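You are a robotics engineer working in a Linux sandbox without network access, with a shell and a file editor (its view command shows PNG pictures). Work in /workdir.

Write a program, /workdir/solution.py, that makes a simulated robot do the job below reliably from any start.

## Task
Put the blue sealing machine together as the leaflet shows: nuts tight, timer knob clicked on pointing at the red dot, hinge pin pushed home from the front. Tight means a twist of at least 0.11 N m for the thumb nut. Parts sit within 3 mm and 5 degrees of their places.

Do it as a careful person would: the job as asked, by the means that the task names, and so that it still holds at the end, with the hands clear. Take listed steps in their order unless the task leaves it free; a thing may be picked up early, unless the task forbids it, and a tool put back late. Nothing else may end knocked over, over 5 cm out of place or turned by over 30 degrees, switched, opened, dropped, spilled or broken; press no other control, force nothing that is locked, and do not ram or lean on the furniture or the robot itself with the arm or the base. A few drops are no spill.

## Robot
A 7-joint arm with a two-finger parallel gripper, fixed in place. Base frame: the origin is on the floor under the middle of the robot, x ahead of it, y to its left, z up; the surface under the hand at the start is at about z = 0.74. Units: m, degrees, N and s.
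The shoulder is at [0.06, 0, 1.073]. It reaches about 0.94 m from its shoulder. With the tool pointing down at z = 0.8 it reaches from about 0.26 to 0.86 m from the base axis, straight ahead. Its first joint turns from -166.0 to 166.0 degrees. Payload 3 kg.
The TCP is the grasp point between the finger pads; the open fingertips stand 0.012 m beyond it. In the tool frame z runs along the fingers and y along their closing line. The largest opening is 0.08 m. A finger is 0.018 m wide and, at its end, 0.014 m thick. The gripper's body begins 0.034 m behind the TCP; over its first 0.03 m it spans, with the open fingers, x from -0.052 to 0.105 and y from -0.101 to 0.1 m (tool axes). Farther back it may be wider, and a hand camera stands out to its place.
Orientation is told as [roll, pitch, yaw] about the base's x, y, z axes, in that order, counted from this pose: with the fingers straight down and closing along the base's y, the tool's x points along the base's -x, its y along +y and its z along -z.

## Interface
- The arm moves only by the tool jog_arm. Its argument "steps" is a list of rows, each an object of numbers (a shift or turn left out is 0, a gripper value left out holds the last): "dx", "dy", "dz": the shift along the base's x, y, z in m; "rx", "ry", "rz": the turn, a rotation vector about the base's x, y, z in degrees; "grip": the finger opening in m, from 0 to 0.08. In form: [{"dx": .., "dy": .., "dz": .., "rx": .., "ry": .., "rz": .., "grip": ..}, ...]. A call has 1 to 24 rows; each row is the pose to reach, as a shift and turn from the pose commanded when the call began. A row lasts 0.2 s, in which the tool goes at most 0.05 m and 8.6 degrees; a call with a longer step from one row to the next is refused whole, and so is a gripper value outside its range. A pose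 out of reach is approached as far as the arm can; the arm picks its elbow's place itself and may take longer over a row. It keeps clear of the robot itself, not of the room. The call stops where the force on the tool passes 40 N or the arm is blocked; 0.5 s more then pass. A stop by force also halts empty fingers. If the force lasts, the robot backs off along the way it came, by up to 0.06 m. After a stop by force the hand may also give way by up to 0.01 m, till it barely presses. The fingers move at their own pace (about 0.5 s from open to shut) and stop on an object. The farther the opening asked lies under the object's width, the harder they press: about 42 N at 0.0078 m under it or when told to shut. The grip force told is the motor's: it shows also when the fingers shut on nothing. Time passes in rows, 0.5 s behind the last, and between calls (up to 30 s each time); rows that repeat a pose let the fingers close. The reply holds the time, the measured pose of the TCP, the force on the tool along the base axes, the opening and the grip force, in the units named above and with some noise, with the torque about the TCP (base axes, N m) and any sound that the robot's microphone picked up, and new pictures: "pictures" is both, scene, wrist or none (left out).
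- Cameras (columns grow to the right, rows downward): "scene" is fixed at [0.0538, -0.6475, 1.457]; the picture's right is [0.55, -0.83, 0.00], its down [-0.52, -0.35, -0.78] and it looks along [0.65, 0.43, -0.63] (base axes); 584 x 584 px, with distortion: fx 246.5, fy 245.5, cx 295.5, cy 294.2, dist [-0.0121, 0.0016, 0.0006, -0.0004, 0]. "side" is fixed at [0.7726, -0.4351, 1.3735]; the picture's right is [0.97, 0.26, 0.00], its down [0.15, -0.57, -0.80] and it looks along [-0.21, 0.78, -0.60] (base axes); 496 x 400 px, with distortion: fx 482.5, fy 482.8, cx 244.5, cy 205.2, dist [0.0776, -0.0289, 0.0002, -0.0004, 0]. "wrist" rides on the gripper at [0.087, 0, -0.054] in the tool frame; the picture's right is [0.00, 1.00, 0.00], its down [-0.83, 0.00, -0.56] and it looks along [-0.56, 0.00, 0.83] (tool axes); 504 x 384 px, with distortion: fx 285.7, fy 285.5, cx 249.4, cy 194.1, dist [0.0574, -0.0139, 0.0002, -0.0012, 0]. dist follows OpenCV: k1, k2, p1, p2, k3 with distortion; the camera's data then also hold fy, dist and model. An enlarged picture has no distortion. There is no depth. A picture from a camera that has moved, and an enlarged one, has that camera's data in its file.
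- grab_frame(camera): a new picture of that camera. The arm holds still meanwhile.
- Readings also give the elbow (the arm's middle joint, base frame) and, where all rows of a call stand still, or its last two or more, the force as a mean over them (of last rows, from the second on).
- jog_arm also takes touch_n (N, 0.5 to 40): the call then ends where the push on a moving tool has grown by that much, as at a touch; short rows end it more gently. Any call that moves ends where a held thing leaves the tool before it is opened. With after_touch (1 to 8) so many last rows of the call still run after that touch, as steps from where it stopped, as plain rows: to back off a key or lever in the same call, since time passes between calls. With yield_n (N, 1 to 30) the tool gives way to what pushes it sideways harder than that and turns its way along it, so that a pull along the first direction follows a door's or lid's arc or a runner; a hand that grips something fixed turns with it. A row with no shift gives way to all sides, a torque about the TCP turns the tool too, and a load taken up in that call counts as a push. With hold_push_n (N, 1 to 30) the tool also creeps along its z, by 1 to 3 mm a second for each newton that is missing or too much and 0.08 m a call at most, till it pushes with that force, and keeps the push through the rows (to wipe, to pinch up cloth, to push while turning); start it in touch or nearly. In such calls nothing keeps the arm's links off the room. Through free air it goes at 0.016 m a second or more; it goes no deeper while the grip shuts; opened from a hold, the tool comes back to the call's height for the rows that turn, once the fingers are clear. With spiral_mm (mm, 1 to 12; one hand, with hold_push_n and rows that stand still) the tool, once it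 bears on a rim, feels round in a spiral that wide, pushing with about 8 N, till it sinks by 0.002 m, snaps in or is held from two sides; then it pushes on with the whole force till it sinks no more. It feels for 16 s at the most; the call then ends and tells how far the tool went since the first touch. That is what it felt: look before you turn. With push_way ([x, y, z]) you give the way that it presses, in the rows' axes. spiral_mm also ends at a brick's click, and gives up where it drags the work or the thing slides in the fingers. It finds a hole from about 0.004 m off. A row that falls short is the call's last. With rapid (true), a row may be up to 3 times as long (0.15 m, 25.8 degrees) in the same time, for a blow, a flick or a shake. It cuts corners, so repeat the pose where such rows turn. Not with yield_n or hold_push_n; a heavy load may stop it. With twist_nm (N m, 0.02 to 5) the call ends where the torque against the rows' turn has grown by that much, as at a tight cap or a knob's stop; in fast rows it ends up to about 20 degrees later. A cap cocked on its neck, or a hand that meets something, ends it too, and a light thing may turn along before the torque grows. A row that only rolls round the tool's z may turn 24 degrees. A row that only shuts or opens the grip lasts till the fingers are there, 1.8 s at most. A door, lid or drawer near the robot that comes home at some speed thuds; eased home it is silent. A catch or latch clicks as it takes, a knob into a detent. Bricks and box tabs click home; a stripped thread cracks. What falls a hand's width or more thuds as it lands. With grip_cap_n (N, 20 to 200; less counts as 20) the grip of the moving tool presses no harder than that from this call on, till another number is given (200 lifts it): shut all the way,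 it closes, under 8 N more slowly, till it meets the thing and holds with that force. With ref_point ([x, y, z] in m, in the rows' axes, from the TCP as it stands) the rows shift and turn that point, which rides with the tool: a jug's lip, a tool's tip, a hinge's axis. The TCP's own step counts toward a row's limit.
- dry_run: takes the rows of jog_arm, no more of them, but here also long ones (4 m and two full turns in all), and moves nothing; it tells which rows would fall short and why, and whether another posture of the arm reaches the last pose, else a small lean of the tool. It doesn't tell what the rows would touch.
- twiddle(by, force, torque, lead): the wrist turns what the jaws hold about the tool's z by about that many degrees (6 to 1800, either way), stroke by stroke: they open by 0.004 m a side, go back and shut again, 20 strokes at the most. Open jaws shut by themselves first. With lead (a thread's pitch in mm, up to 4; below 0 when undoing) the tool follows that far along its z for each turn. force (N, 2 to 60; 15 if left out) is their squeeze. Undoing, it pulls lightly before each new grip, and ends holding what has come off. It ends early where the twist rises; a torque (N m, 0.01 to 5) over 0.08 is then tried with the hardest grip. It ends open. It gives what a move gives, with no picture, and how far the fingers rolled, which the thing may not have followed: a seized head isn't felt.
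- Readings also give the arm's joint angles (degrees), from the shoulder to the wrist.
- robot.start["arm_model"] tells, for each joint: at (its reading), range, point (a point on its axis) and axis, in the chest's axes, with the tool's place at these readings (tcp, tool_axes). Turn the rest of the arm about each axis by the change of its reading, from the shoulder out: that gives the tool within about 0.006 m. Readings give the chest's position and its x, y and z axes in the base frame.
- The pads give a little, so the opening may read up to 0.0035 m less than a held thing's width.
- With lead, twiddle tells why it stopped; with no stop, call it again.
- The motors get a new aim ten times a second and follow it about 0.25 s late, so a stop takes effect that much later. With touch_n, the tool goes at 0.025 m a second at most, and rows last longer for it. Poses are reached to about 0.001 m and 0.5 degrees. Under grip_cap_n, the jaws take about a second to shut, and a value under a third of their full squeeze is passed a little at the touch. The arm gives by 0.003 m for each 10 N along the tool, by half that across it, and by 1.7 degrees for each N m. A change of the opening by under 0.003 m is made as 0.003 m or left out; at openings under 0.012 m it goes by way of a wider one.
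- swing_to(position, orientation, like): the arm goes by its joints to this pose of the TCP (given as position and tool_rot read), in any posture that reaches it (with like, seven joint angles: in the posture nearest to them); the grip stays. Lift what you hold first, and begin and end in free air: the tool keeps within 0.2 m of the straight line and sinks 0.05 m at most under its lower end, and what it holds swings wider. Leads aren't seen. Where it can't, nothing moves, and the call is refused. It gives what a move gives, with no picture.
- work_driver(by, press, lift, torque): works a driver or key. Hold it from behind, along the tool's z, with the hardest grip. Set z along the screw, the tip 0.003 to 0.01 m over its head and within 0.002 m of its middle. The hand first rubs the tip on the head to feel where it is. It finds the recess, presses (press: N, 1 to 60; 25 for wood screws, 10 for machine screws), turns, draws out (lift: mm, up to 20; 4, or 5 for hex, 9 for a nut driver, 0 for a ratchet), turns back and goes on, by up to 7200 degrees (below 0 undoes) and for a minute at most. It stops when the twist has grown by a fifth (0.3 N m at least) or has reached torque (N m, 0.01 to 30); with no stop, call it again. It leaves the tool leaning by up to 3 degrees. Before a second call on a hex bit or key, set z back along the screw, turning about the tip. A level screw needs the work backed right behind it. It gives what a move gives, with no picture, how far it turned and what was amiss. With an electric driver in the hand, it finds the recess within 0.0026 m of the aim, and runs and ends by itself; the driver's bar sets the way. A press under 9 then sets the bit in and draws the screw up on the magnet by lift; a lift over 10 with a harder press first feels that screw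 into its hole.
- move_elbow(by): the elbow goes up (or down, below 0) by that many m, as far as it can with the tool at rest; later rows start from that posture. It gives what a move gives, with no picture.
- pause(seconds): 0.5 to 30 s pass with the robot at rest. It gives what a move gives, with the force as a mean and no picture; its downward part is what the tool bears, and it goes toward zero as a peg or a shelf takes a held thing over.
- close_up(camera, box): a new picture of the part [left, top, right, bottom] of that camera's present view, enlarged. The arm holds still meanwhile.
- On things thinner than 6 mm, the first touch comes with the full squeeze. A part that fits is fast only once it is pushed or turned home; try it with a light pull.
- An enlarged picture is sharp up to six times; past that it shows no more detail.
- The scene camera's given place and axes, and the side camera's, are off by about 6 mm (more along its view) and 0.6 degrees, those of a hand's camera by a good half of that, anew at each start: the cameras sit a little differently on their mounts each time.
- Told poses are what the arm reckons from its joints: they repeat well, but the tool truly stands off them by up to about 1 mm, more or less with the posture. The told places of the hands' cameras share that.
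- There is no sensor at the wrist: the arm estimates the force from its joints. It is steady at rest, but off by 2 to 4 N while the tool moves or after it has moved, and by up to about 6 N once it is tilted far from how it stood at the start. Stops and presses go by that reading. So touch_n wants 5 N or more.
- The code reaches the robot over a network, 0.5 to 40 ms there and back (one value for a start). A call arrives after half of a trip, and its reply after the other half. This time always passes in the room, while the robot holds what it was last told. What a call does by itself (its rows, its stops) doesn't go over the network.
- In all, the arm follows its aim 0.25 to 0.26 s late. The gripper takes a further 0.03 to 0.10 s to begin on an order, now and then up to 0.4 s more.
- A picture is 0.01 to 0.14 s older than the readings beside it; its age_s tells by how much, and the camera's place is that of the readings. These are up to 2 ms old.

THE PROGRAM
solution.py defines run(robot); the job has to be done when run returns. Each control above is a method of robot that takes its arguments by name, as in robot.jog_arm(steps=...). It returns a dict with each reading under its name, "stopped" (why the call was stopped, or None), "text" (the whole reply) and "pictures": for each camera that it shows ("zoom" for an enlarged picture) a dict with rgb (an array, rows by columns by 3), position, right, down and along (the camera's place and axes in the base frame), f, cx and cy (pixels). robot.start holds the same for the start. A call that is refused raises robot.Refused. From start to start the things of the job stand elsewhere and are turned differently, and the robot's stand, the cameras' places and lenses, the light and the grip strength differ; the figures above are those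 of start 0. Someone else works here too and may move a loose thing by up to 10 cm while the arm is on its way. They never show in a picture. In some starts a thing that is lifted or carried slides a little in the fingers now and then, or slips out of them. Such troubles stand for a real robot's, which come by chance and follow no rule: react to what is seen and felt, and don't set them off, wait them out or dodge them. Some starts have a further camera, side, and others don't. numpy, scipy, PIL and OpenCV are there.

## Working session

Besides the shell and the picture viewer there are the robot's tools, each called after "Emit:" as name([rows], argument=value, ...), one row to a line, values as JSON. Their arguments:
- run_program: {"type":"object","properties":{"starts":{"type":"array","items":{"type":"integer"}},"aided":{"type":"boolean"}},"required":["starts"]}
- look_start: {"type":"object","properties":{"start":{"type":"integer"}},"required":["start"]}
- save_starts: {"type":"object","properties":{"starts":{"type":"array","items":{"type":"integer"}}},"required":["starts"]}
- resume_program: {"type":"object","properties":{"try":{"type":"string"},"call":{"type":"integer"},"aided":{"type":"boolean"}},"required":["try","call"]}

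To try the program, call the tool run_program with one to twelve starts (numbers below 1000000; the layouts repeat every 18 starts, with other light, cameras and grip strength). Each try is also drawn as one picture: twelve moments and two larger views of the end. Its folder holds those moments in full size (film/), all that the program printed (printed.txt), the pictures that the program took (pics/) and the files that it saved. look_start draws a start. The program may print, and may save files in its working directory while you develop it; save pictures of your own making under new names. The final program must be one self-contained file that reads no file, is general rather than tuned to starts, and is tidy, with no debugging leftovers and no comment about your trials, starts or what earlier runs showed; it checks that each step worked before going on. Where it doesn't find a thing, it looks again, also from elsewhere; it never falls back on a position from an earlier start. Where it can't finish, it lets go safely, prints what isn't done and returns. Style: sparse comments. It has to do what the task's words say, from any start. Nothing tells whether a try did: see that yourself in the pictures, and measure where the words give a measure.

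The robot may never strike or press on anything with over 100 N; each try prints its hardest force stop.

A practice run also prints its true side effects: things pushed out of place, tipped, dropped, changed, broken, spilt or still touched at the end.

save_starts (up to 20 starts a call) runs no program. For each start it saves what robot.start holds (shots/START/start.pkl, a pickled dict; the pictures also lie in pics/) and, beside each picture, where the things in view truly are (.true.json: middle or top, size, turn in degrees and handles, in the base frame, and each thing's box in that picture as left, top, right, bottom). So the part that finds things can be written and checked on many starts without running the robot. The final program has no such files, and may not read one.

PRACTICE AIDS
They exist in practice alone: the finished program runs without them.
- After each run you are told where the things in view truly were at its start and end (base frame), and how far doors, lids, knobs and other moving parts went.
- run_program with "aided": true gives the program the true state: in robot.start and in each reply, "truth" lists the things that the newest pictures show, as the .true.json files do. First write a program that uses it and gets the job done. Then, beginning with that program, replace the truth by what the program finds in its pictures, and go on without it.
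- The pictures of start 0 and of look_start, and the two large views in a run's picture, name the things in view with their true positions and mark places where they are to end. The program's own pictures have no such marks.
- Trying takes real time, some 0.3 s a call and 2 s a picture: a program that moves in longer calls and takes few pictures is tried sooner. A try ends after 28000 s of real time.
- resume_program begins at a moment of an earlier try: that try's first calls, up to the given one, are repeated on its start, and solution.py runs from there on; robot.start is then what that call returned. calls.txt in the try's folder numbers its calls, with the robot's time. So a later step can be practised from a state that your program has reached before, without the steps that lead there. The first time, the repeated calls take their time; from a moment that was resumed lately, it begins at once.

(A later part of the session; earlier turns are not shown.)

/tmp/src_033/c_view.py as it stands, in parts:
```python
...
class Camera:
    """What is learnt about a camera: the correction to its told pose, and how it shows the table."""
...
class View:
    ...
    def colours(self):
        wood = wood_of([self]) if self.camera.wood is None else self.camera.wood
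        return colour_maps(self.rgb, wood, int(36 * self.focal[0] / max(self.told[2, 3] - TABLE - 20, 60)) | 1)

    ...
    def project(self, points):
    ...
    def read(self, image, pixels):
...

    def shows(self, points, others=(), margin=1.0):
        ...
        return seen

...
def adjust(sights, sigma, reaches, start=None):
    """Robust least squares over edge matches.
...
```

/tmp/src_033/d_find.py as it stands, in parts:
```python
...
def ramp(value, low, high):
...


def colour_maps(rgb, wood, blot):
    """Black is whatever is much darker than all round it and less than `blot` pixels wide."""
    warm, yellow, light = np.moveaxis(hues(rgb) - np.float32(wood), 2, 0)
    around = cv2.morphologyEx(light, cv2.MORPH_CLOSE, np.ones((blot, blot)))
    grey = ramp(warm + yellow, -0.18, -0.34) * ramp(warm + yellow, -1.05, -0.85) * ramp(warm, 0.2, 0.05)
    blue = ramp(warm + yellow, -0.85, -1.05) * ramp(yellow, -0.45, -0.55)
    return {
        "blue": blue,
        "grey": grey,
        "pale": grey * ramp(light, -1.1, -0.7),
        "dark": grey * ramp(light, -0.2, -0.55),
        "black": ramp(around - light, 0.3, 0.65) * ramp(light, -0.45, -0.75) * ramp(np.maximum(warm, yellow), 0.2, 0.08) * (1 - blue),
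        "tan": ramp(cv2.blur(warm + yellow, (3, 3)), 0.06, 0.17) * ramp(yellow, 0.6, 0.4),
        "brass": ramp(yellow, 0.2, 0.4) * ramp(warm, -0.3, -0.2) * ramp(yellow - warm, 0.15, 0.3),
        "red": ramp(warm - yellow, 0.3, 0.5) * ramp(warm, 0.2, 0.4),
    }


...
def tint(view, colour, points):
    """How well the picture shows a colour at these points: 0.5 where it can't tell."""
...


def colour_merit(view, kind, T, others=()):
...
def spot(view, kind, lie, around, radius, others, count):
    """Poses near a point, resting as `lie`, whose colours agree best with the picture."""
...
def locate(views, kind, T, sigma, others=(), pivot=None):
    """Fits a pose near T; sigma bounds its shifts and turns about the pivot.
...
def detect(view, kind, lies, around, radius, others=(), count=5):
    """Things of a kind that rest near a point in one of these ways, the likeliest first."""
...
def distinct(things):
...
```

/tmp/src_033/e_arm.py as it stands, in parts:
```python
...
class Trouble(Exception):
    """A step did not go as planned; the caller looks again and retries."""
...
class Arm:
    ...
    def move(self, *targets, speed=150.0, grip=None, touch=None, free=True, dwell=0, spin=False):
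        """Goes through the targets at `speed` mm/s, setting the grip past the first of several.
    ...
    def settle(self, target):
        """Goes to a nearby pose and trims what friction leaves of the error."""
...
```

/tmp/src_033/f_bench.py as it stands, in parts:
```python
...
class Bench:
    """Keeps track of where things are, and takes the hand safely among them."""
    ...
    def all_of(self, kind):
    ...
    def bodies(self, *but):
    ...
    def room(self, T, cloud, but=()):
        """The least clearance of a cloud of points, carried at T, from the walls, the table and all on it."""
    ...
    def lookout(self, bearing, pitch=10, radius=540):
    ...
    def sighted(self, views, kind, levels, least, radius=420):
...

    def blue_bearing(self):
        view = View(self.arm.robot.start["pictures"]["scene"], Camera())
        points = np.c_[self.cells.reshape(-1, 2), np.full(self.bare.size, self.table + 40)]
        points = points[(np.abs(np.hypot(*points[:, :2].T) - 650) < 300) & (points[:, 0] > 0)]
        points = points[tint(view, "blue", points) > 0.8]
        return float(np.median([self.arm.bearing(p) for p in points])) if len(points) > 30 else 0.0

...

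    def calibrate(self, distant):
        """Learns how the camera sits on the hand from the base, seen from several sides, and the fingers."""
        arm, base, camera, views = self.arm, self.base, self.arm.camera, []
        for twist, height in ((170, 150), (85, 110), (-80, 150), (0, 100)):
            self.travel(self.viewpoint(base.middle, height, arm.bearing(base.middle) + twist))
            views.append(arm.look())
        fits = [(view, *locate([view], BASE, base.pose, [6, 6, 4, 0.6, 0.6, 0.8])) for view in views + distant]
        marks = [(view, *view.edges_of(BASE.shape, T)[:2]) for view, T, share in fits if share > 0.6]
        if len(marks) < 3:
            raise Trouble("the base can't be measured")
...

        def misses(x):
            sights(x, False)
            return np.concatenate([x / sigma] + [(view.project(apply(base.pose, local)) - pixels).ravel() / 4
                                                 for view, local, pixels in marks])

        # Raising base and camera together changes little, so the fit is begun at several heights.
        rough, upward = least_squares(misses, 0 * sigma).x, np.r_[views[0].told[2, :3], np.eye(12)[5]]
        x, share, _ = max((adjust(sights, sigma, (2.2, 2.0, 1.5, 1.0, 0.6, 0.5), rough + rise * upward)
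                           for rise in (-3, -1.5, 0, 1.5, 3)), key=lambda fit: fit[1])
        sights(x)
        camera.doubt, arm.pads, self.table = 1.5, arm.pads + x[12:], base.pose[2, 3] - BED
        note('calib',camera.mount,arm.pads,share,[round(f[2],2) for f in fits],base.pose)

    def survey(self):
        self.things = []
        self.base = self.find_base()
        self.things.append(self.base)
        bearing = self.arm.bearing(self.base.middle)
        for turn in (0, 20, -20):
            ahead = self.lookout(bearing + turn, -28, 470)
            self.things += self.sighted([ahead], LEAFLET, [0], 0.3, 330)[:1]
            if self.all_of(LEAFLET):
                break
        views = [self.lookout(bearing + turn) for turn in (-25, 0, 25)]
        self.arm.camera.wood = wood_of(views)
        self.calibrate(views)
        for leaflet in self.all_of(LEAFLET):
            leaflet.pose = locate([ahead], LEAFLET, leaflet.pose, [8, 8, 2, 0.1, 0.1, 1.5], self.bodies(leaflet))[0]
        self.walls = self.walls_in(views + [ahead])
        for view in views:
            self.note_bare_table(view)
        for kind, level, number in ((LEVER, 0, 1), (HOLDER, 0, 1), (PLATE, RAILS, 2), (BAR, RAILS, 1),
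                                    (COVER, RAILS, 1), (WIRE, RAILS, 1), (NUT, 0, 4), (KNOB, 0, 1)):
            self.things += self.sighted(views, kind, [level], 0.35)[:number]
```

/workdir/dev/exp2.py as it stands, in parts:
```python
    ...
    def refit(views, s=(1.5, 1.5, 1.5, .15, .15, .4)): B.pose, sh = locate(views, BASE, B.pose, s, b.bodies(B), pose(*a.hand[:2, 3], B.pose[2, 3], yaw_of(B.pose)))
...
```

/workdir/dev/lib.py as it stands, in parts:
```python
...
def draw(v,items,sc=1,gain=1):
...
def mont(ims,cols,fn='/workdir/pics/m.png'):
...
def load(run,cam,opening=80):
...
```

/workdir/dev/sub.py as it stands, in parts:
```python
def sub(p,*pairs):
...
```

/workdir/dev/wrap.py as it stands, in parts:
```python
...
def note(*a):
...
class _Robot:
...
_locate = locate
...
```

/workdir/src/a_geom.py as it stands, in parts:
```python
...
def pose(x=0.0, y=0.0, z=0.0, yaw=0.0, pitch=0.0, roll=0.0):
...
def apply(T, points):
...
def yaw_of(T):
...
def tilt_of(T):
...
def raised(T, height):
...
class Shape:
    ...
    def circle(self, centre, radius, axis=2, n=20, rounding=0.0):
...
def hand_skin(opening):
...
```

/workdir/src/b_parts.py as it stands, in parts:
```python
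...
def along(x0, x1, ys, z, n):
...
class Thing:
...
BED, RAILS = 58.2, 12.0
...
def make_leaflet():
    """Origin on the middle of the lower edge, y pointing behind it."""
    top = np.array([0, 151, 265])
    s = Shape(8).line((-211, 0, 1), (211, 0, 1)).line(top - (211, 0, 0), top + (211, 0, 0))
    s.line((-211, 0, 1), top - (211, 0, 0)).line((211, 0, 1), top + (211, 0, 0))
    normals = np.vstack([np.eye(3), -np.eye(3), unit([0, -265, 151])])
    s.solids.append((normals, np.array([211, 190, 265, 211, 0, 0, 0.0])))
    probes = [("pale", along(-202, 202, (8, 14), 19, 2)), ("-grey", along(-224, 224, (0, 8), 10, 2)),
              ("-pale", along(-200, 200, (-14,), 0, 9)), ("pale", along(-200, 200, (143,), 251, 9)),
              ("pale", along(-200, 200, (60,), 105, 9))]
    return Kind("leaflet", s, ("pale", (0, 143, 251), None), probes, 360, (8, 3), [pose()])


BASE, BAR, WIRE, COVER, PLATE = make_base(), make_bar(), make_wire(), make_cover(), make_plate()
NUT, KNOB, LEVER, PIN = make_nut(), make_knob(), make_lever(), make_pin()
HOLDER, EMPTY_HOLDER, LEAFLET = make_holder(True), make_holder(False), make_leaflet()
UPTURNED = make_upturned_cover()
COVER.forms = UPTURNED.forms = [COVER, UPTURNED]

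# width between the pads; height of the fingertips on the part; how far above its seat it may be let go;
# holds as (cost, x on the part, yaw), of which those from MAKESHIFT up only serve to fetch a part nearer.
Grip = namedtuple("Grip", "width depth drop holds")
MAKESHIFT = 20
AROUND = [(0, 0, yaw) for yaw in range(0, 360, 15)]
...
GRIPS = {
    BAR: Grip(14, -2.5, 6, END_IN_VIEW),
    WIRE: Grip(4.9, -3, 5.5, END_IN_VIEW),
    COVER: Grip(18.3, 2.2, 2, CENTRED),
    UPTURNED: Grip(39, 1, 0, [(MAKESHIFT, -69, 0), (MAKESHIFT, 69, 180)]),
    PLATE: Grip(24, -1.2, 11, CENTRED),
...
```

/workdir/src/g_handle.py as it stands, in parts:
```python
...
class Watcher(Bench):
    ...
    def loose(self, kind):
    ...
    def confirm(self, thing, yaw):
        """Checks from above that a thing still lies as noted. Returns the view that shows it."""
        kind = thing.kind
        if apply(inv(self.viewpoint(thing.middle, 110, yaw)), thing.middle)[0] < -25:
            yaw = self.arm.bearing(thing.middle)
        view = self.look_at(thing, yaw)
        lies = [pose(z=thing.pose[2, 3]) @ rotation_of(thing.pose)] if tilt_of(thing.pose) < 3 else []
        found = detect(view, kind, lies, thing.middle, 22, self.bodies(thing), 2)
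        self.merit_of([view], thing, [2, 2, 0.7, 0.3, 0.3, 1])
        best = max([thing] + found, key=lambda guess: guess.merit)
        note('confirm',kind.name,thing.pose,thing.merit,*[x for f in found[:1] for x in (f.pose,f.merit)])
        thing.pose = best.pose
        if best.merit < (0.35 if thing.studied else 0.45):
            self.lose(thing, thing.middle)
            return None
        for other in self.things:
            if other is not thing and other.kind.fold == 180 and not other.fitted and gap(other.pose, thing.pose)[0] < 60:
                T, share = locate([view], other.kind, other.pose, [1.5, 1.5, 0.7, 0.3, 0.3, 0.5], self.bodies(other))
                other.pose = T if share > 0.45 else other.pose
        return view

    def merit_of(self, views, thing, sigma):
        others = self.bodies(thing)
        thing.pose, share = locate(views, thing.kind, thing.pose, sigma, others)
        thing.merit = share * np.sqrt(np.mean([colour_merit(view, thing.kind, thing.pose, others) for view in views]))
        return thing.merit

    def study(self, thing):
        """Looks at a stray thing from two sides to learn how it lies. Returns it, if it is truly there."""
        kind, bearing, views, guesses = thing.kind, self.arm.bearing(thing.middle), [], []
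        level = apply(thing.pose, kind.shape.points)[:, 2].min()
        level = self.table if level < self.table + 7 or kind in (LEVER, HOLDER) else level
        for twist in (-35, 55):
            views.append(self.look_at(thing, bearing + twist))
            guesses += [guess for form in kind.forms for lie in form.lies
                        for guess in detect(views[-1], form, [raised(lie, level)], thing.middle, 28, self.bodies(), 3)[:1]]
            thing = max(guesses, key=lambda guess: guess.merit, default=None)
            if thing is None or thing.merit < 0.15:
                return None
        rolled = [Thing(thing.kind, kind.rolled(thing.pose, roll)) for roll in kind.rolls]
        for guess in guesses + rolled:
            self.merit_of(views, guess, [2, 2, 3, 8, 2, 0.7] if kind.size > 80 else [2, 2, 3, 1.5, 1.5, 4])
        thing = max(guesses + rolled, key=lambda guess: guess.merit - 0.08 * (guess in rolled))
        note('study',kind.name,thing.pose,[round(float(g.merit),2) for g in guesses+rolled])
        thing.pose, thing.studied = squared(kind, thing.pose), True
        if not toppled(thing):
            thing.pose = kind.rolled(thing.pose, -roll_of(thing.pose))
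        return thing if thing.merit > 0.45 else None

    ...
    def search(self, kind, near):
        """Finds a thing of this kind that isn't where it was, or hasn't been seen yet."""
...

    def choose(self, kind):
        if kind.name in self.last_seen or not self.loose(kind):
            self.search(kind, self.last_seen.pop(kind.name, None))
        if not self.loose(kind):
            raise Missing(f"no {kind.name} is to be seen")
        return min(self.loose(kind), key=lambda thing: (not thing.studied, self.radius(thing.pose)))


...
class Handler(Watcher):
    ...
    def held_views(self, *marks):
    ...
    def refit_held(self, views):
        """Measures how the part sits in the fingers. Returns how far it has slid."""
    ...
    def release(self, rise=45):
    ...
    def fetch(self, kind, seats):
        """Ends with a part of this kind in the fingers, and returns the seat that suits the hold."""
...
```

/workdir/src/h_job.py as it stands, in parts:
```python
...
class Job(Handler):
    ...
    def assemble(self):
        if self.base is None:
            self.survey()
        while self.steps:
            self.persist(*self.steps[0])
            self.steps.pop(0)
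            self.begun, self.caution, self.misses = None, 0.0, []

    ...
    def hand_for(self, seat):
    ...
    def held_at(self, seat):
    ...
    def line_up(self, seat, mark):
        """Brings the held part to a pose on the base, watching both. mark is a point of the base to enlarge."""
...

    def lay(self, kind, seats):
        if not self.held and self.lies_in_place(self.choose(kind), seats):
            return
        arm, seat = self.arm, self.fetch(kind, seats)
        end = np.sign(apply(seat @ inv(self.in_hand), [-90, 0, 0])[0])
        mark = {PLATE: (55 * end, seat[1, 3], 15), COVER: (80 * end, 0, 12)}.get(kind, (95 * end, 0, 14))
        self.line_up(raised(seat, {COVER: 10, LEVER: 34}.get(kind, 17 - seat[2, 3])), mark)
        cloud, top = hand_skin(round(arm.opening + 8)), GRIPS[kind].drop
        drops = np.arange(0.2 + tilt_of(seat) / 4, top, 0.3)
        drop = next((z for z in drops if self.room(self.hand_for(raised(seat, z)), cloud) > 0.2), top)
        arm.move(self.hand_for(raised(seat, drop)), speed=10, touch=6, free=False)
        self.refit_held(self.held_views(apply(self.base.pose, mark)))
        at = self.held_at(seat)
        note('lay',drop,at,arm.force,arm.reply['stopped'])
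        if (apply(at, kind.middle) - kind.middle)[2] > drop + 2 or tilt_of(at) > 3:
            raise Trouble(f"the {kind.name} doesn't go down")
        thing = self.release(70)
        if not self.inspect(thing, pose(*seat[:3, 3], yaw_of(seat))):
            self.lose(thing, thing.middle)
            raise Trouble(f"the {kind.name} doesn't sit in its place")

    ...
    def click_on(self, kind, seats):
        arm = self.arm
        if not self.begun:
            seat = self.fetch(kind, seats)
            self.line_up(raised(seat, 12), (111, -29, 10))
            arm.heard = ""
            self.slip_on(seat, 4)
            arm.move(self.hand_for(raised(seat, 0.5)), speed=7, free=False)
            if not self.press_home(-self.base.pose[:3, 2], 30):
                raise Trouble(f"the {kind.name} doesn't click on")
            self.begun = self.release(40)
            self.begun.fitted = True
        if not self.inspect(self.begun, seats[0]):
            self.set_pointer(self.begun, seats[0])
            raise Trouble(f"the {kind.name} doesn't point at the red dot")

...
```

```bash
cd /workdir; cat > /tmp/t3.py <<'E'
import sys
RUN=sys.argv[1]
exec(open('/workdir/dev/replay.py').read())
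job=Job(_Robot(fake)); ims=[]
_s=Bench.sighted
def s(self,views,kind,levels,least,radius=420):
    r=_s(self,views,kind,levels,0.02,radius)
    if kind.name in sys.argv[2:]:
        for t in r[:2]:
            v=max(views,key=lambda v:v.shows(apply(t.pose,kind.shape.points)).mean())
            note(kind.name,t.pose,t.merit,'col',colour_merit(v,kind,t.pose,self.bodies()),[round(float(tint(v,c,apply(t.pose,l)).mean()),2) for c,l in kind.probes],'vis',v.shows(apply(t.pose,kind.shape.points),self.bodies()).mean())
        for v in views: ims.append(draw(v,[(kind.shape,t.pose) for t in r[:1]],1,1.3))
    return [t for t in r if t.merit>least]
Bench.sighted=s
job.survey()
mont(ims,3,f'/tmp/m_{RUN}.png')
E
python /tmp/t3.py 044_start109 leaflet & python /tmp/t3.py 044_start102 'pressing arm' > /tmp/o2 & wait; cat /tmp/o2; python -c "
import cv2,numpy as np
cv2.imwrite('/workdir/pics/m.png',np.vstack([cv2.imread(f'/tmp/m_044_start{s}.png') for s in (109,102)]))"
```

```text
[4 t8] leaflet <985.4 -19.2 739.0|r-0.0 p0.0 y-68.9> 0.27 col 0.63 [1.0, 0.89, 0.78, 0.89, 0.91] vis 0.85
[4 t8] leaflet <912.8 73.1 739.8|r0.0 p-0.0 y-98.1> 0.25 col 0.69 [1.0, 0.99, 0.73, 0.89, 0.99] vis 0.71
[6 t10] leaflet <1009.5 374.1 739.6|r-0.0 p0.0 y65.6> 0.05 col 0.79 [0.98, 0.5, 0.78, 1.0, 1.0] vis 0.95
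[8 t14] leaflet <980.6 -265.2 742.6|r0.0 p0.1 y-60.7> 0.16 col 0.81 [1.0, 0.91, 0.89, 1.0, 1.0] vis 0.99
[8 t14] leaflet <1027.3 -137.9 735.1|r-0.0 p-0.0 y-77.9> 0.15 col 0.27 [0.5, 0.61, 0.9, 0.89, 1.0] vis 0.88
[26 t44] calib [-0.36 -4.89 -2.18 -0.05  0.05  0.15] [ 0.85 -0.09 -0.27] 0.89 [0.89, 0.73, 0.92, 0.86, 0.9, 0.89, 0.77] <795.8 78.4 799.6|r0.0 p-0.0 y-87.9>
[26 t44] wall 1341 [0. 1.] 595.10
[26 t44] wall 278 [ 0.86 -0.51] 1152.65
[22 t36] calib [ 0.93 -0.43  0.61  0.08 -0.12  0.06] [ 0.7  -0.28 -0.12] 0.90 [0.89, 0.87, 0.96, 0.9, 0.8, 0.87, 0.79] <734.9 94.1 799.2|r0.0 p-0.1 y-93.0>
[22 t36]    survey leaflet <830.0 175.7 741.2|r-0.0 p0.1 y-90.5> moved <-1.1 -0.6 -1.1|r-0.0 p-0.0 y-0.7> 0.94
[22 t36] wall 1222 [0. 1.] 645.10
[22 t36] wall 759 [1.   0.01] 1051.00
[22 t36] wall 147 [ 0.7  -0.71] 992.98
[22 t36] pressing arm <614.5 259.8 761.1|r0.0 p0.0 y-149.8> 0.28 col 0.19 [0.82, 0.5, 0.77, 0.92] vis 0.65
[22 t36] pressing arm <565.4 230.1 761.0|r0.0 p0.0 y-151.3> 0.05 col 0.21 [0.74, 0.5, 0.71, 0.83] vis 0.51
```

View /workdir/pics/m.png

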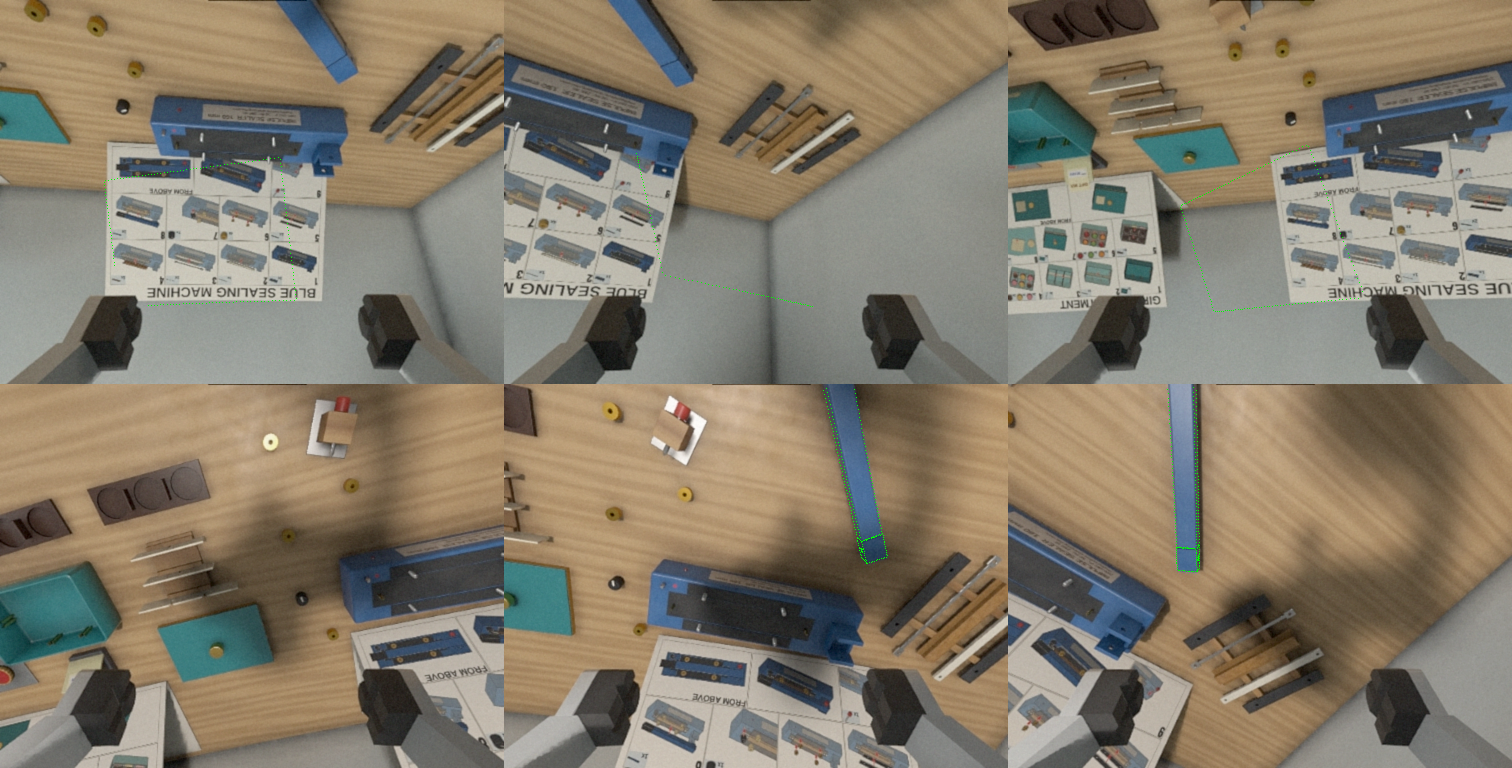

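```bash
cd /workdir; cp -r src /tmp/src_044; nproc; cat > dev/leaf.py <<'E'
import sys
RUN=sys.argv[1]
exec(open('/workdir/dev/replay.py').read())
job=Job(_Robot(fake))
_s=Bench.sighted
class Done(Exception): pass
def s(self,views,kind,levels,least,radius=420):
    r=_s(self,views,kind,levels,0.02 if kind is LEAFLET else least,radius)
    if kind is LEAFLET:
        print(int(RUN.split('start')[1])%18,RUN,*[f'({t.pose[0,3]:.0f},{t.pose[1,3]:.0f},{yaw_of(t.pose):.0f}) {t.merit:.2f}' for t in r[:2]],[round(float(tint(views[0],c,apply(r[0].pose,l)).mean()),1) for c,l in kind.probes] if r else '')
        raise Done
    return r
Bench.sighted=s
try: job.survey()
except Done: pass
except Exception as e: print(RUN,'ERR',repr(e)[:80])
E
ls -d runs/033* runs/044* runs/023* runs/025* | sed 's/runs.//' > /tmp/runs.txt; wc -l /tmp/runs.txt
time (cat /tmp/runs.txt | OMP_NUM_THREADS=1 xargs -P 4 -n 1 python dev/leaf.py | sort -n > /tmp/leaf0.txt)
python - <<'E'
exec(open('dev/sub.py').read())
sub('d_find.py','''        "red": ramp(warm - yellow, 0.3, 0.5) * ramp(warm, 0.2, 0.4),
''','''        "red": ramp(warm - yellow, 0.3, 0.5) * ramp(warm, 0.2, 0.4),
        "print": ramp(cv2.morphologyEx(light, cv2.MORPH_GRADIENT, np.ones((15, 15))), 0.25, 0.5),
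''')
sub('b_parts.py','''              ("pale", along(-200, 200, (60,), 105, 9))]''','''              ("pale", along(-200, 200, (60,), 105, 9)), ("print", along(-200, 200, (143,), 251, 9)),
              ("-print", along(-190, 190, (164,), 288, 7)), ("-print", along(-238, 238, (125,), 220, 2))]''')
E
cat /tmp/runs.txt | OMP_NUM_THREADS=1 xargs -P 4 -n 1 python dev/leaf.py | sort -n > /tmp/leaf1.txt; paste <(cut -d'[' -f1 /tmp/leaf0.txt | cut -d' ' -f1-4) <(cut -d' ' -f3- /tmp/leaf1.txt | tr -d ,)
```

```text
2
31 /tmp/runs.txt
0 023_start54 (818,350,-83) 0.87	(818350-83) 0.72 (919470-94) 0.11 [1.0 1.0 0.8 0.9 1.0 0.7 0.9 0.8]
0 033_start72 (819,356,-84) 0.89	(819356-84) 0.75 (900329-57) 0.16 [1.0 1.0 1.0 0.9 1.0 0.8 0.9 0.8]
0 044_start108 (810,353,-83) 0.74	(810353-83) 0.61 (912468-92) 0.13 [1.0 1.0 0.8 0.9 1.0 0.8 0.9 0.8]
	wall 1381 [1.   0.01] 1018.00
	wall 144 [1.   0.02] 990.99
	wall 23 [1.   0.01] 1005.00
	wall 796 [1.   0.01] 1020.00
	wall 1106 [1.   0.01] 1020.10
	wall 130 [1.   0.02] 990.09
	wall 16 [ 0.48 -0.88] 844.81
	wall 160 [0.85 0.53] 929.94
	wall 339 [0.86 0.52] 933.46
	wall 452 [0.88 0.47] 958.88
1 033_start73 (903,58,-93) 0.41	(96485-86) 0.20 (89473-98) 0.14 [0.5 0.5 0.5 0.9 0.9 0.9 0.9 0.8]
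1 044_start109 (985,-19,-69) 0.27	(90190-97) 0.13 (872-11-61) 0.07 [0.5 1.0 0.8 0.9 0.9 0.9 0.9 0.7]
2 023_start56 (471,821,-50) 0.72	(463815-52) 0.67 (503958-52) 0.24 [1.0 0.8 0.8 1.0 1.0 0.8 1.0 0.8]
2 033_start74 (471,815,-53) 0.75	(475817-52) 0.79 (511951-53) 0.13 [1.0 1.0 1.0 1.0 1.0 0.8 1.0 1.0]
2 044_start110 (468,816,-52) 0.80	(469818-52) 0.79 (499938-53) 0.16 [1.0 0.8 0.9 1.0 1.0 0.8 1.0 1.0]
3 023_start57 (888,222,-87) 0.82	(888222-87) 0.63 (942186-69) 0.14 [1.0 1.0 1.0 0.9 1.0 0.9 0.8 0.8]
3 033_start75 (884,230,-88) 0.44	(881224-87) 0.64 (969448-119) 0.17 [1.0 1.0 1.0 0.9 1.0 0.9 0.9 0.8]
3 044_start111 (881,217,-87) 0.75	(881217-87) 0.63 (943168-63) 0.21 [1.0 1.0 1.0 0.9 1.0 0.9 0.9 0.8]
5 033_start77 (820,381,-86) 0.84	(815382-87) 0.72 (887356-64) 0.20 [1.0 1.0 0.8 0.9 1.0 0.8 0.9 0.8]
6 023_start60 (820,68,-90) 0.87	(82068-90) 0.58 (834-34-52) 0.08 [1.0 1.0 0.6 0.9 1.0 0.8 0.9 0.5]
7 033_start79 (870,138,-89) 0.61	(872137-89) 0.48 (1004231-99) 0.15 [1.0 1.0 0.9 0.9 1.0 0.8 0.9 0.5]
8 023_start62 (887,325,-89) 0.87	(887325-89) 0.71 (1017408-89) 0.26 [1.0 1.0 0.8 0.9 1.0 0.9 0.9 0.8]
8 033_start80 (881,326,-90) 0.88	(884325-90) 0.69 (971382-90) 0.16 [1.0 1.0 0.9 0.9 1.0 0.8 0.9 0.8]
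10 033_start82 (875,193,-87) 0.93	(876192-87) 0.75 (970245-88) 0.20 [1.0 1.0 0.9 0.9 1.0 0.8 0.9 0.8]
10 044_start100 (878,194,-87) 0.96	(878194-87) 0.78 (998253-85) 0.18 [1.0 1.0 1.0 0.9 1.0 0.8 0.9 0.8]
11 044_start101 (873,-4,-89) 0.81	(875-13-85) 0.23 (971-79-65) 0.10 [1.0 1.0 1.0 0.9 1.0 0.7 0.9 0.5]
12 044_start102 (831,175,-90) 0.96	(827183-93) 0.44 (772171-100) 0.14 [1.0 1.0 0.8 0.9 1.0 0.7 0.9 0.8]
13 044_start103 (846,136,-92) 0.39	(846136-92) 0.25 (945188-93) 0.13 [1.0 1.0 0.9 0.9 1.0 0.8 0.9 0.5]
14 023_start68 (873,88,-90) 0.84	(87582-88) 0.25 (970127-90) 0.12 [1.0 1.0 0.7 0.9 1.0 0.8 0.9 0.2]
14 033_start86 (880,96,-89) 0.61	(88096-89) 0.53 (984149-92) 0.16 [1.0 1.0 0.8 0.9 1.0 0.9 0.9 0.8]
14 044_start104 (868,85,-88) 0.98	(86786-89) 0.70 (971132-90) 0.14 [1.0 1.0 0.8 0.9 1.0 0.8 0.9 0.8]
15 033_start87 (820,350,-83) 0.76	(821359-85) 0.67 (906354-83) 0.16 [1.0 1.0 0.8 0.9 1.0 0.8 0.9 0.8]
15 044_start105 (820,353,-83) 0.82	(820353-83) 0.75 (947507-98) 0.16 [1.0 1.0 0.9 0.9 1.0 0.8 0.9 0.8]
16 033_start88 (819,350,-86) 0.94	(814351-87) 0.98 (895340-69) 0.10 [1.0 1.0 1.0 0.9 1.0 0.9 0.9 1.0]
16 044_start106 (827,351,-87) 0.77	(827351-87) 0.77 (904325-66) 0.19 [1.0 1.0 0.9 0.9 1.0 0.9 0.9 1.0]
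17 033_start89 (826,194,-94) 0.49	(831191-92) 0.49 (764247-122) 0.13 [1.0 1.0 0.7 0.9 1.0 0.8 0.9 0.8]
17 044_start107 (838,183,-92) 0.66	(838183-92) 0.50 (778242-121) 0.12 [1.0 1.0 0.6 0.9 1.0 0.8 0.9 0.8]Traceback (most recent call last):
  File "/workdir/dev/leaf.py", line 4, in <module>
    job=Job(_Robot(fake))
  File "/workdir/src/h_job.py", line 11, in __init__
    super().__init__(robot)
    ~~~~~~~~~~~~~~~~^^^^^^^
  File "/workdir/src/g_handle.py", line 180, in __init__
    super().__init__(robot)
    ~~~~~~~~~~~~~~~~^^^^^^^
  File "/workdir/src/g_handle.py", line 13, in __init__
    super().__init__(robot)
    ~~~~~~~~~~~~~~~~^^^^^^^
  File "/workdir/src/f_bench.py", line 12, in __init__
    self.arm = Arm(robot)
               ~~~^^^^^^^
  File "/workdir/src/e_arm.py", line 27, in __init__
    lens = View(robot.start["pictures"]["wrist"], self.camera).told
                ~~~~~~~~~~~~~~~~~~~~~~~^^^^^^^^^
KeyError: 'wrist'

real	0m49.138s
user	1m23.352s
sys	0m11.101s
Traceback (most recent call last):
  File "/workdir/dev/leaf.py", line 4, in <module>
    job=Job(_Robot(fake))
  File "/workdir/src/h_job.py", line 11, in __init__
    super().__init__(robot)
    ~~~~~~~~~~~~~~~~^^^^^^^
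  File "/workdir/src/g_handle.py", line 180, in __init__
    super().__init__(robot)
    ~~~~~~~~~~~~~~~~^^^^^^^
  File "/workdir/src/g_handle.py", line 13, in __init__
    super().__init__(robot)
    ~~~~~~~~~~~~~~~~^^^^^^^
  File "/workdir/src/f_bench.py", line 12, in __init__
    self.arm = Arm(robot)
               ~~~^^^^^^^
  File "/workdir/src/e_arm.py", line 27, in __init__
    lens = View(robot.start["pictures"]["wrist"], self.camera).told
                ~~~~~~~~~~~~~~~~~~~~~~~^^^^^^^^^
KeyError: 'wrist'
```

```bash
cd /workdir; cp /tmp/src_044/* src/; cat > /tmp/t4.py <<'E'
import sys
RUN=sys.argv[1]
exec(open('/workdir/dev/replay.py').read())
job=Job(_Robot(fake))
_s=Bench.sighted
class Done(Exception): pass
def s(self,views,kind,levels,least,radius=420):
    if kind is LEAFLET:
        v=views[0]; T=pose(*map(float,sys.argv[2:4]),740,float(sys.argv[4]))@pose(0,-93)
        o=self.bodies()
        T2,sh=_locate([v],kind,T,[13,9,6,.5,.5,2.4],o)
        note(T,T2,sh,colour_merit(v,kind,T2,o),[round(float(tint(v,c,apply(T2,l)).mean()),2) for c,l in kind.probes])
        eye=v.pose; ahead = eye[:3, 3] + eye[:3, 2] * min((self.table - eye[2, 3]) / eye[2, 2], 560)
        for P in spot(v,kind,pose(z=740),ahead,330,o,7): note(P,[round(float(tint(v,c,apply(P,l)).mean()),2) for c,l in kind.probes])
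        im=draw(v,[(kind.shape,T2)],1.5); m=cv2.resize(np.dstack([np.uint8(255*v.colours['pale'])]*3),None,fx=1.5,fy=1.5)
        for c,l in kind.probes:
            for p in v.project(apply(T2,l)): cv2.circle(m,tuple(np.int32(p*1.5)),2,(0,0,255) if c[0]=='-' else (0,200,0),-1)
        mont([im,m],2)
        raise Done
    return _s(self,views,kind,levels,least,radius)
Bench.sighted=s
try: job.survey()
except Done: pass
E
python /tmp/t4.py 044_start109 967 60 -86
```

```text
[4 t8] <874.2 53.5 740.0|r0.0 p0.0 y-86.0> <876.5 52.8 745.0|r0.0 p-0.0 y-86.2> 1.00 0.94 [0.5, 1.0, 0.69, 0.89, 1.0]
[4 t8] <909.5 62.1 740.0|r0.0 p0.0 y-99.0> [1.0, 1.0, 0.78, 0.89, 1.0]
[4 t8] <900.5 102.6 740.0|r0.0 p0.0 y-96.0> [1.0, 1.0, 0.73, 0.94, 0.97]
[4 t8] <771.6 -2.3 740.0|r0.0 p0.0 y-51.0> [1.0, 1.0, 1.0, 0.94, 0.66]
[4 t8] <853.5 73.3 740.0|r0.0 p0.0 y-81.0> [1.0, 0.75, 0.95, 0.94, 0.89]
[4 t8] <981.2 -11.5 740.0|r0.0 p0.0 y-69.0> [1.0, 1.0, 0.78, 0.89, 0.86]
[4 t8] <920.7 294.8 740.0|r0.0 p0.0 y-141.0> [1.0, 0.59, 1.0, 1.0, 1.0]
[4 t8] <871.0 -20.4 740.0|r0.0 p0.0 y-54.0> [1.0, 1.0, 0.65, 0.94, 0.95]
```

View /workdir/pics/m.png

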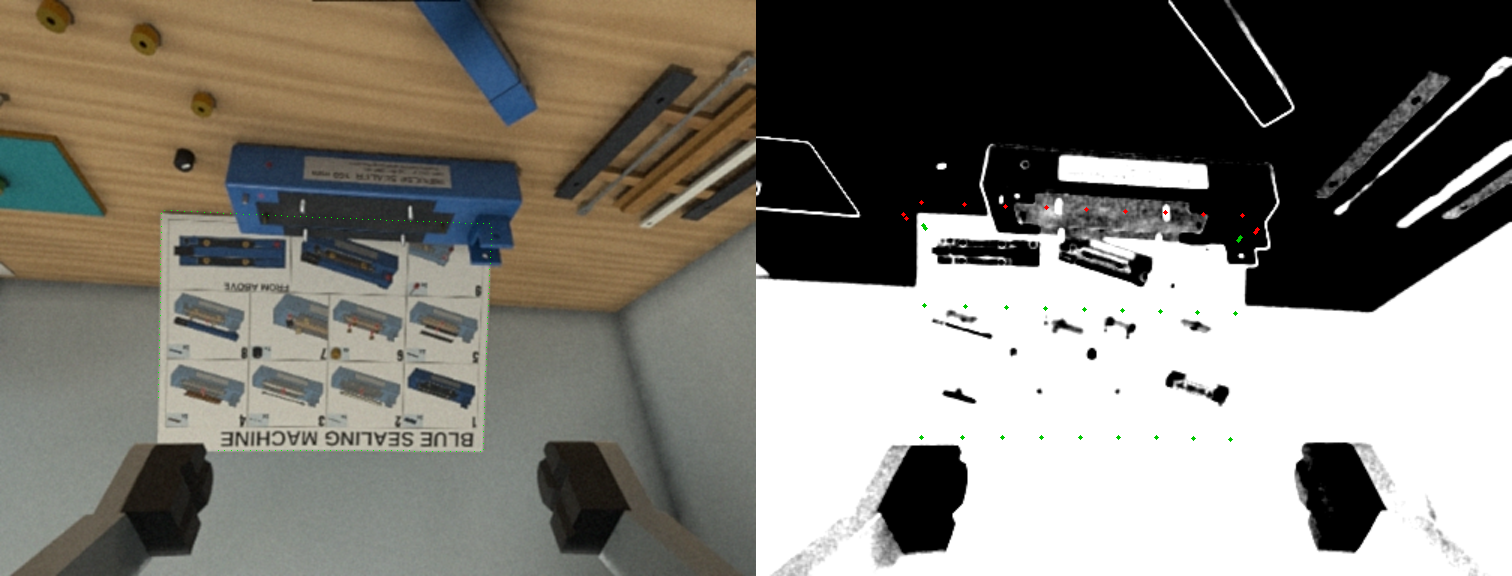

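```bash
cd /workdir; cat > dev/leafc.py <<'E'
import sys
RUN=sys.argv[1]
exec(open('/workdir/dev/replay.py').read()); _LOG=open('/dev/null','w')
_s=Bench.sighted; _v=View.__init__
def vi(s,p,*a): _v(s,p,*a); s.args=(p,a[1:])
View.__init__=vi
class Done(Exception): pass
def s(self,views,kind,levels,least,radius=420):
    if kind is LEAFLET:
        pickle.dump((views[0].args,self.arm.camera.wood,self.base.pose),open(f'/tmp/leaf/{RUN}.pkl','wb')); raise Done
    return _s(self,views,kind,levels,least,radius)
Bench.sighted=s
try: Job(_Robot(fake)).survey()
except Exception as e: pass
E
mkdir -p /tmp/leaf; ls -d runs/033* runs/044* runs/02[0-7]* runs/01[6-9]* | sed 's/runs.//' | OMP_NUM_THREADS=1 xargs -P 2 -n 1 python dev/leafc.py 2>/dev/null; ls /tmp/leaf | wc -l
cat > /tmp/t5.py <<'E'
exec(open('/workdir/dev/lib.py').read())
D=[]
for f in sorted(glob.glob('/tmp/leaf/*'),key=lambda f:int(f[:-4].split('start')[1])%18):
    (p,a),wood,B=pickle.load(open(f,'rb')); c=Camera(); c.wood=wood; D.append((int(f[:-4].split('start')[1]),View(p,c,*a),B))
def face(xs,zs): return np.array([(x,z*151/265,z) for x in xs for z in zs])
old=LEAFLET.probes
V={'old':old,
 'a':[("pale",face((-203,203),(15,45,70))),("-grey",face((-226,226),(10,40,65))),("-pale",along(-200,200,(-14,),0,2)),old[3],old[4]],
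 'b':[("pale",face((-203,203),(12,70))),("-grey",face((-226,226),(10,40))),("-pale",along(-200,200,(-14,),0,4)),old[3],old[4]]}
for name in sys.argv[1:]:
    LEAFLET.probes=V[name.rstrip('+')]; out=[]; t0=time.time()
    for s,v,B in D:
        eye=v.pose; ahead = eye[:3, 3] + eye[:3, 2] * min((740 - eye[2, 3]) / eye[2, 2], 560); o=[(BASE.shape,B)]
        r=detect(v,LEAFLET,[pose(z=740)],ahead,330,o,7)
        if name[-1]=='+':
            for t in r[:4]:
                T=t.pose
                for k in (3,1): T,sh=locate([v],LEAFLET,pose(*T[:2,3],740,yaw_of(T)),[10*k,10*k,3,.3,.3,2.5*k],o)
                r.append(Thing(LEAFLET,T,sh*np.sqrt(colour_merit(v,LEAFLET,T,o))))
            r=distinct(r)
        out.append((s,r[0].merit if r else 0))
    print(name,'mean %.2f'%np.mean([m for _,m in out]),[(s%18,s,round(float(m),2)) for s,m in out if m<0.55],round((time.time()-t0)/len(D),1))
E
OMP_NUM_THREADS=1 python /tmp/t5.py old a b & OMP_NUM_THREADS=1 python /tmp/t5.py old+ a+ b+; wait
```

```text
65
old mean 0.78 [(1, 55, 0.31), (1, 109, 0.27), (1, 73, 0.41), (3, 75, 0.44), (13, 49, 0.5), (13, 103, 0.39), (13, 49, 0.52), (16, 52, 0.48), (17, 89, 0.49)] 0.8
a mean 0.81 [(0, 0, 0.51), (1, 55, 0.23), (1, 109, 0.33), (1, 73, 0.33), (3, 75, 0.44), (9, 45, 0.55), (16, 106, 0.54), (17, 107, 0.5)] 0.8
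b mean 0.80 [(1, 55, 0.31), (1, 109, 0.29), (1, 73, 0.36), (2, 56, 0.53), (3, 75, 0.44), (5, 5, 0.44), (8, 44, 0.38), (9, 45, 0.51), (13, 49, 0.51), (17, 89, 0.42)] 0.8
old+ mean 0.86 [(3, 75, 0.55)] 1.3
a+ mean 0.87 [] 1.2
b+ mean 0.86 [(2, 56, 0.53), (3, 75, 0.55), (13, 49, 0.51)] 1.2
```

```bash
cd /workdir; python - <<'E'
exec(open('dev/sub.py').read())
sub('b_parts.py','''    probes = [("pale", along(-202, 202, (8, 14), 19, 2)), ("-grey", along(-224, 224, (0, 8), 10, 2)),
              ("-pale", along(-200, 200, (-14,), 0, 9)), ("pale", along(-200, 200, (143,), 251, 9)),
              ("pale", along(-200, 200, (60,), 105, 9))]
''','''
    def across(x, heights, n):
        return np.vstack([along(-x, x, (z * top[1] / top[2],), z, n) for z in heights])

    probes = [("pale", across(203, (15, 45, 70), 2)), ("-grey", across(226, (10, 40, 65), 2)),
              ("-pale", along(-200, 200, (-14,), 0, 2)), ("pale", across(200, (251,), 9)), ("pale", across(200, (105,), 9))]
''','''COVER.forms = UPTURNED.forms = [COVER, UPTURNED]
''','''COVER.forms = UPTURNED.forms = [COVER, UPTURNED]

# The loose parts, with their height above the table and their number.
STOCK = [(LEVER, 0, 1), (HOLDER, 0, 1), (PLATE, RAILS, 2), (BAR, RAILS, 1),
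         (COVER, RAILS, 1), (WIRE, RAILS, 1), (NUT, 0, 4), (KNOB, 0, 1)]
''')
mo='''    def merit_of(self, views, thing, sigma):
        others = self.bodies(thing)
        thing.pose, share = locate(views, thing.kind, thing.pose, sigma, others)
        thing.merit = share * np.sqrt(np.mean([colour_merit(view, thing.kind, thing.pose, others) for view in views]))
        return thing.merit

'''
sub('g_handle.py',mo,'','self.merit_of([view], thing,','self.refit([view], thing,','self.merit_of(views, guess,','self.refit(views, guess,',
'''    def choose(self, kind):
''','''    def take_stock(self):
        """Looks for what the survey has missed, so that the hand can keep clear of it."""
        on_rails = [thing.middle for kind, level, _ in STOCK if level for thing in self.loose(kind)]
        for kind, level, number in STOCK:
            if len(self.loose(kind)) < number:
                self.search(kind, np.median(on_rails, axis=0) if level and on_rails else None)

    def choose(self, kind):
''')
sub('f_bench.py','''    def blue_bearing(self):
''',mo.replace('merit_of','refit').replace('        return thing.merit\n','')+'''    def blue_bearing(self):
''','''    def calibrate(self, distant):
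''','''    def find_leaflet(self, bearing):
        for turn in (0, 20, -20):
            view = self.lookout(bearing + turn, -28, 470)
            rough = self.sighted([view], LEAFLET, [0], 0, 330)[:4]
            refined = [copy(guess) for guess in rough]
            for guess, doubt in product(refined, (30, 10)):
                guess.pose = pose(*guess.pose[:2, 3], self.table, yaw_of(guess.pose))
                self.refit([view], guess, [doubt, doubt, 3, 0.3, 0.3, doubt / 4])
            self.things += [guess for guess in distinct(rough + refined)[:1] if guess.merit > 0.3]
            if self.all_of(LEAFLET):
                break
        return view

    def calibrate(self, distant):
''','''        for turn in (0, 20, -20):
            ahead = self.lookout(bearing + turn, -28, 470)
            self.things += self.sighted([ahead], LEAFLET, [0], 0.3, 330)[:1]
            if self.all_of(LEAFLET):
                break
''','''        ahead = self.find_leaflet(bearing)
''','''            leaflet.pose = locate([ahead], LEAFLET, leaflet.pose, [8, 8, 2, 0.1, 0.1, 1.5], self.bodies(leaflet))[0]
''','''            self.refit([ahead], leaflet, [8, 8, 2, 0.1, 0.1, 1.5])
''','''        for kind, level, number in ((LEVER, 0, 1), (HOLDER, 0, 1), (PLATE, RAILS, 2), (BAR, RAILS, 1),
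                                    (COVER, RAILS, 1), (WIRE, RAILS, 1), (NUT, 0, 4), (KNOB, 0, 1)):
''','''        for kind, level, number in STOCK:
''','''        x, share, _ = max((adjust(sights, sigma, (2.2, 2.0, 1.5, 1.0, 0.6, 0.5), rough + rise * upward)
                           for rise in (-3, -1.5, 0, 1.5, 3)), key=lambda fit: fit[1])
''','''        x = max((adjust(sights, sigma, (2.2, 2.0, 1.5, 1.0, 0.6, 0.5), rough + rise * upward)
                 for rise in (-3, -1.5, 0, 1.5, 3)), key=lambda fit: fit[1])[0]
''',"arm.pads,share,[round","arm.pads,[round")
s=open('src/h_job.py').read()
a=s.index("        self.line_up(raised(seat, {COVER: 10"); b=s.index("        thing = self.release(70)")
sub('h_job.py',s[a:b],'''        hover = {COVER: 10, LEVER: 34}.get(kind, 17 - seat[2, 3])
        self.line_up(raised(seat, hover), mark)
        self.lower(seat, hover, mark)
''','''        arm, seat = self.arm, self.fetch(kind, seats)
        end =''','''        seat = self.fetch(kind, seats)
        end =''','''    def lay(self, kind, seats):
''','''    def lower(self, seat, hover, mark):
        """Lowers the held part to where it can be let go, stepping aside if it lands on an edge."""
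        arm, kind = self.arm, self.held.kind
        cloud, top = hand_skin(round(arm.opening + 8)), GRIPS[kind].drop
        drops = np.arange(0.2 + tilt_of(seat) / 4, top, 0.3)
        drop = next((z for z in drops if self.room(self.hand_for(raised(seat, z)), cloud) > 0.2), top)
        for aside in (0, 0.8, -0.8):
            if aside:
                arm.settle(self.hand_for(pose(0, aside, hover) @ seat))
            arm.move(self.hand_for(pose(0, aside, drop) @ seat), speed=10, touch=6, free=False)
            slid = self.refit_held(self.held_views(apply(self.base.pose, mark)))
            at = self.held_at(seat)
            note('lay',aside,drop,at,arm.force,arm.reply['stopped'])
            if (apply(at, kind.middle) - kind.middle)[2] < drop + 2 and tilt_of(at) < 3:
                return
            if slid > 2:
                break
        raise Trouble(f"the {kind.name} doesn't go down")

    def lay(self, kind, seats):
''','''        if self.base is None:
            self.survey()
''','''        if self.base is None:  # dev
            self.survey()
            self.take_stock()
''')
E
grep -n "note(\|shot\|checkpoint\|log=\|log\.\|# dev" src/*.py | grep -v "^\S* *note(" ; awk 'length>120' src/*.py | grep -v "note(" | wc -l;  awk '{print length}' src/*.py | sort -n | tail -3; which flake8 pyflakes ruff black pycodestyle; python -c "import pyflakes" 
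```

```text
src/h_job.py:25:        if self.base is None:  # dev
src/h_job.py:240:        log=[]
src/h_job.py:243:            log.append((round(arm.opening,1),arm.reply['torque'][2]))
18
134
135
139which: no flake8 in (/usr/local/sbin:/usr/local/bin:/usr/sbin:/usr/bin:/sbin:/bin)
which: no pyflakes in (/usr/local/sbin:/usr/local/bin:/usr/sbin:/usr/bin:/sbin:/bin)
which: no ruff in (/usr/local/sbin:/usr/local/bin:/usr/sbin:/usr/bin:/sbin:/bin)
which: no black in (/usr/local/sbin:/usr/local/bin:/usr/sbin:/usr/bin:/sbin:/bin)
which: no pycodestyle in (/usr/local/sbin:/usr/local/bin:/usr/sbin:/usr/bin:/sbin:/bin)
Traceback (most recent call last):
  File "<string>", line 1, in <module>
    import pyflakes
ModuleNotFoundError: No module named 'pyflakes'
```

```bash
cd /workdir; awk 'length>120 {print FILENAME":"FNR":"$0}' src/*.py | grep -v "note(" | cut -c5-
```

```text
b_parts.py:143:    return Kind("pressing arm", s, ("blue", (136, 0, 8), 40), probes, 360, (4, 2), [pose(z=20)], (-90, -33, 33, 90, 180))
b_parts.py:176:              ("-pale", along(-200, 200, (-14,), 0, 2)), ("pale", across(200, (251,), 9)), ("pale", across(200, (105,), 9))]
d_find.py:33:        "black": ramp(around - light, 0.3, 0.65) * ramp(light, -0.45, -0.75) * ramp(np.maximum(warm, yellow), 0.2, 0.08) * (1 - blue),
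f_bench.py:33:        bare = pick_pixels(wood, pixels) & view.inside(pixels) & (np.linalg.norm(points - view.pose[:3, 3], axis=2) < 700)
f_bench.py:141:            things += detect(view, kind, [raised(kind.lies[0], self.table + level) for level in levels], ahead, radius, others, 7)
g_handle.py:77:            if other is not thing and other.kind.fold == 180 and not other.fitted and gap(other.pose, thing.pose)[0] < 60:
g_handle.py:90:                        for guess in detect(views[-1], form, [raised(lie, level)], thing.middle, 28, self.bodies(), 3)[:1]]
g_handle.py:191:                yield cost + abs(pitch) / 2 + (MAKESHIFT + abs(roll) if roll else 0), pose(x, 0, depth, yaw, pitch, roll) @ pose(z=TIP)
g_handle.py:197:                yield MAKESHIFT + abs(pitch) / 2 + abs(roll), pose(x, 0, 16.5, yaw + 5, pitch, 0.75 * roll) @ pose(z=TIP - 6)
g_handle.py:207:            hands = [(0, pose(*thing.middle, yaw, pitch) @ pose(z=TIP - 6)) for yaw in yaws for pitch in (-24, -12, 0, 15, 30, 43)]
g_handle.py:211:            yield MAKESHIFT + cost + tilt_of(tipped @ in_hand) + (tilt_of(hand) ** 2 + tilt_of(tipped) ** 2) / 300, inv(in_hand)
g_handle.py:222:        return abs(self.arm.twist(T) - 30) / 60 + max(0.0, 25 - self.arm.slack(T)) / 6 if self.within_reach(T) else np.inf
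g_handle.py:365:        lowest = min(apply(lean, kind.shape.points)[:, 2].min(), (apply(tipped, cloud[:, :3])[:, 2] - cloud[:, 3]).min())
g_handle.py:392:            thing.pose, thing.studied = pose(*thing.pose[:2, 3], self.table, yaw_of(thing.pose)) @ thing.kind.lies[0], True
g_handle.py:464:        arc = [pose(-75, 0, 2 + 14 * s, pitch=80 * s - 80) @ pose(149, pitch=180 - 140 * s) for s in np.linspace(0, 1, 13)]
g_handle.py:467:            if abs(arm.twist(place)) < 100 and all(self.within_reach(T, 25) and self.tightness(T, thing) < 3 for T in way):
h_job.py:16:        self.steps = [(BAR, self.lay, either_way(0, 0)), (WIRE, self.lay, either_way(0, 5)), (COVER, self.lay, either_way(0, 0))]
h_job.py:120:        seat = min((seat for seat in seats if not tilt_of(seat)), key=lambda seat: gap(thing.pose, self.base.pose @ seat)[1])
```

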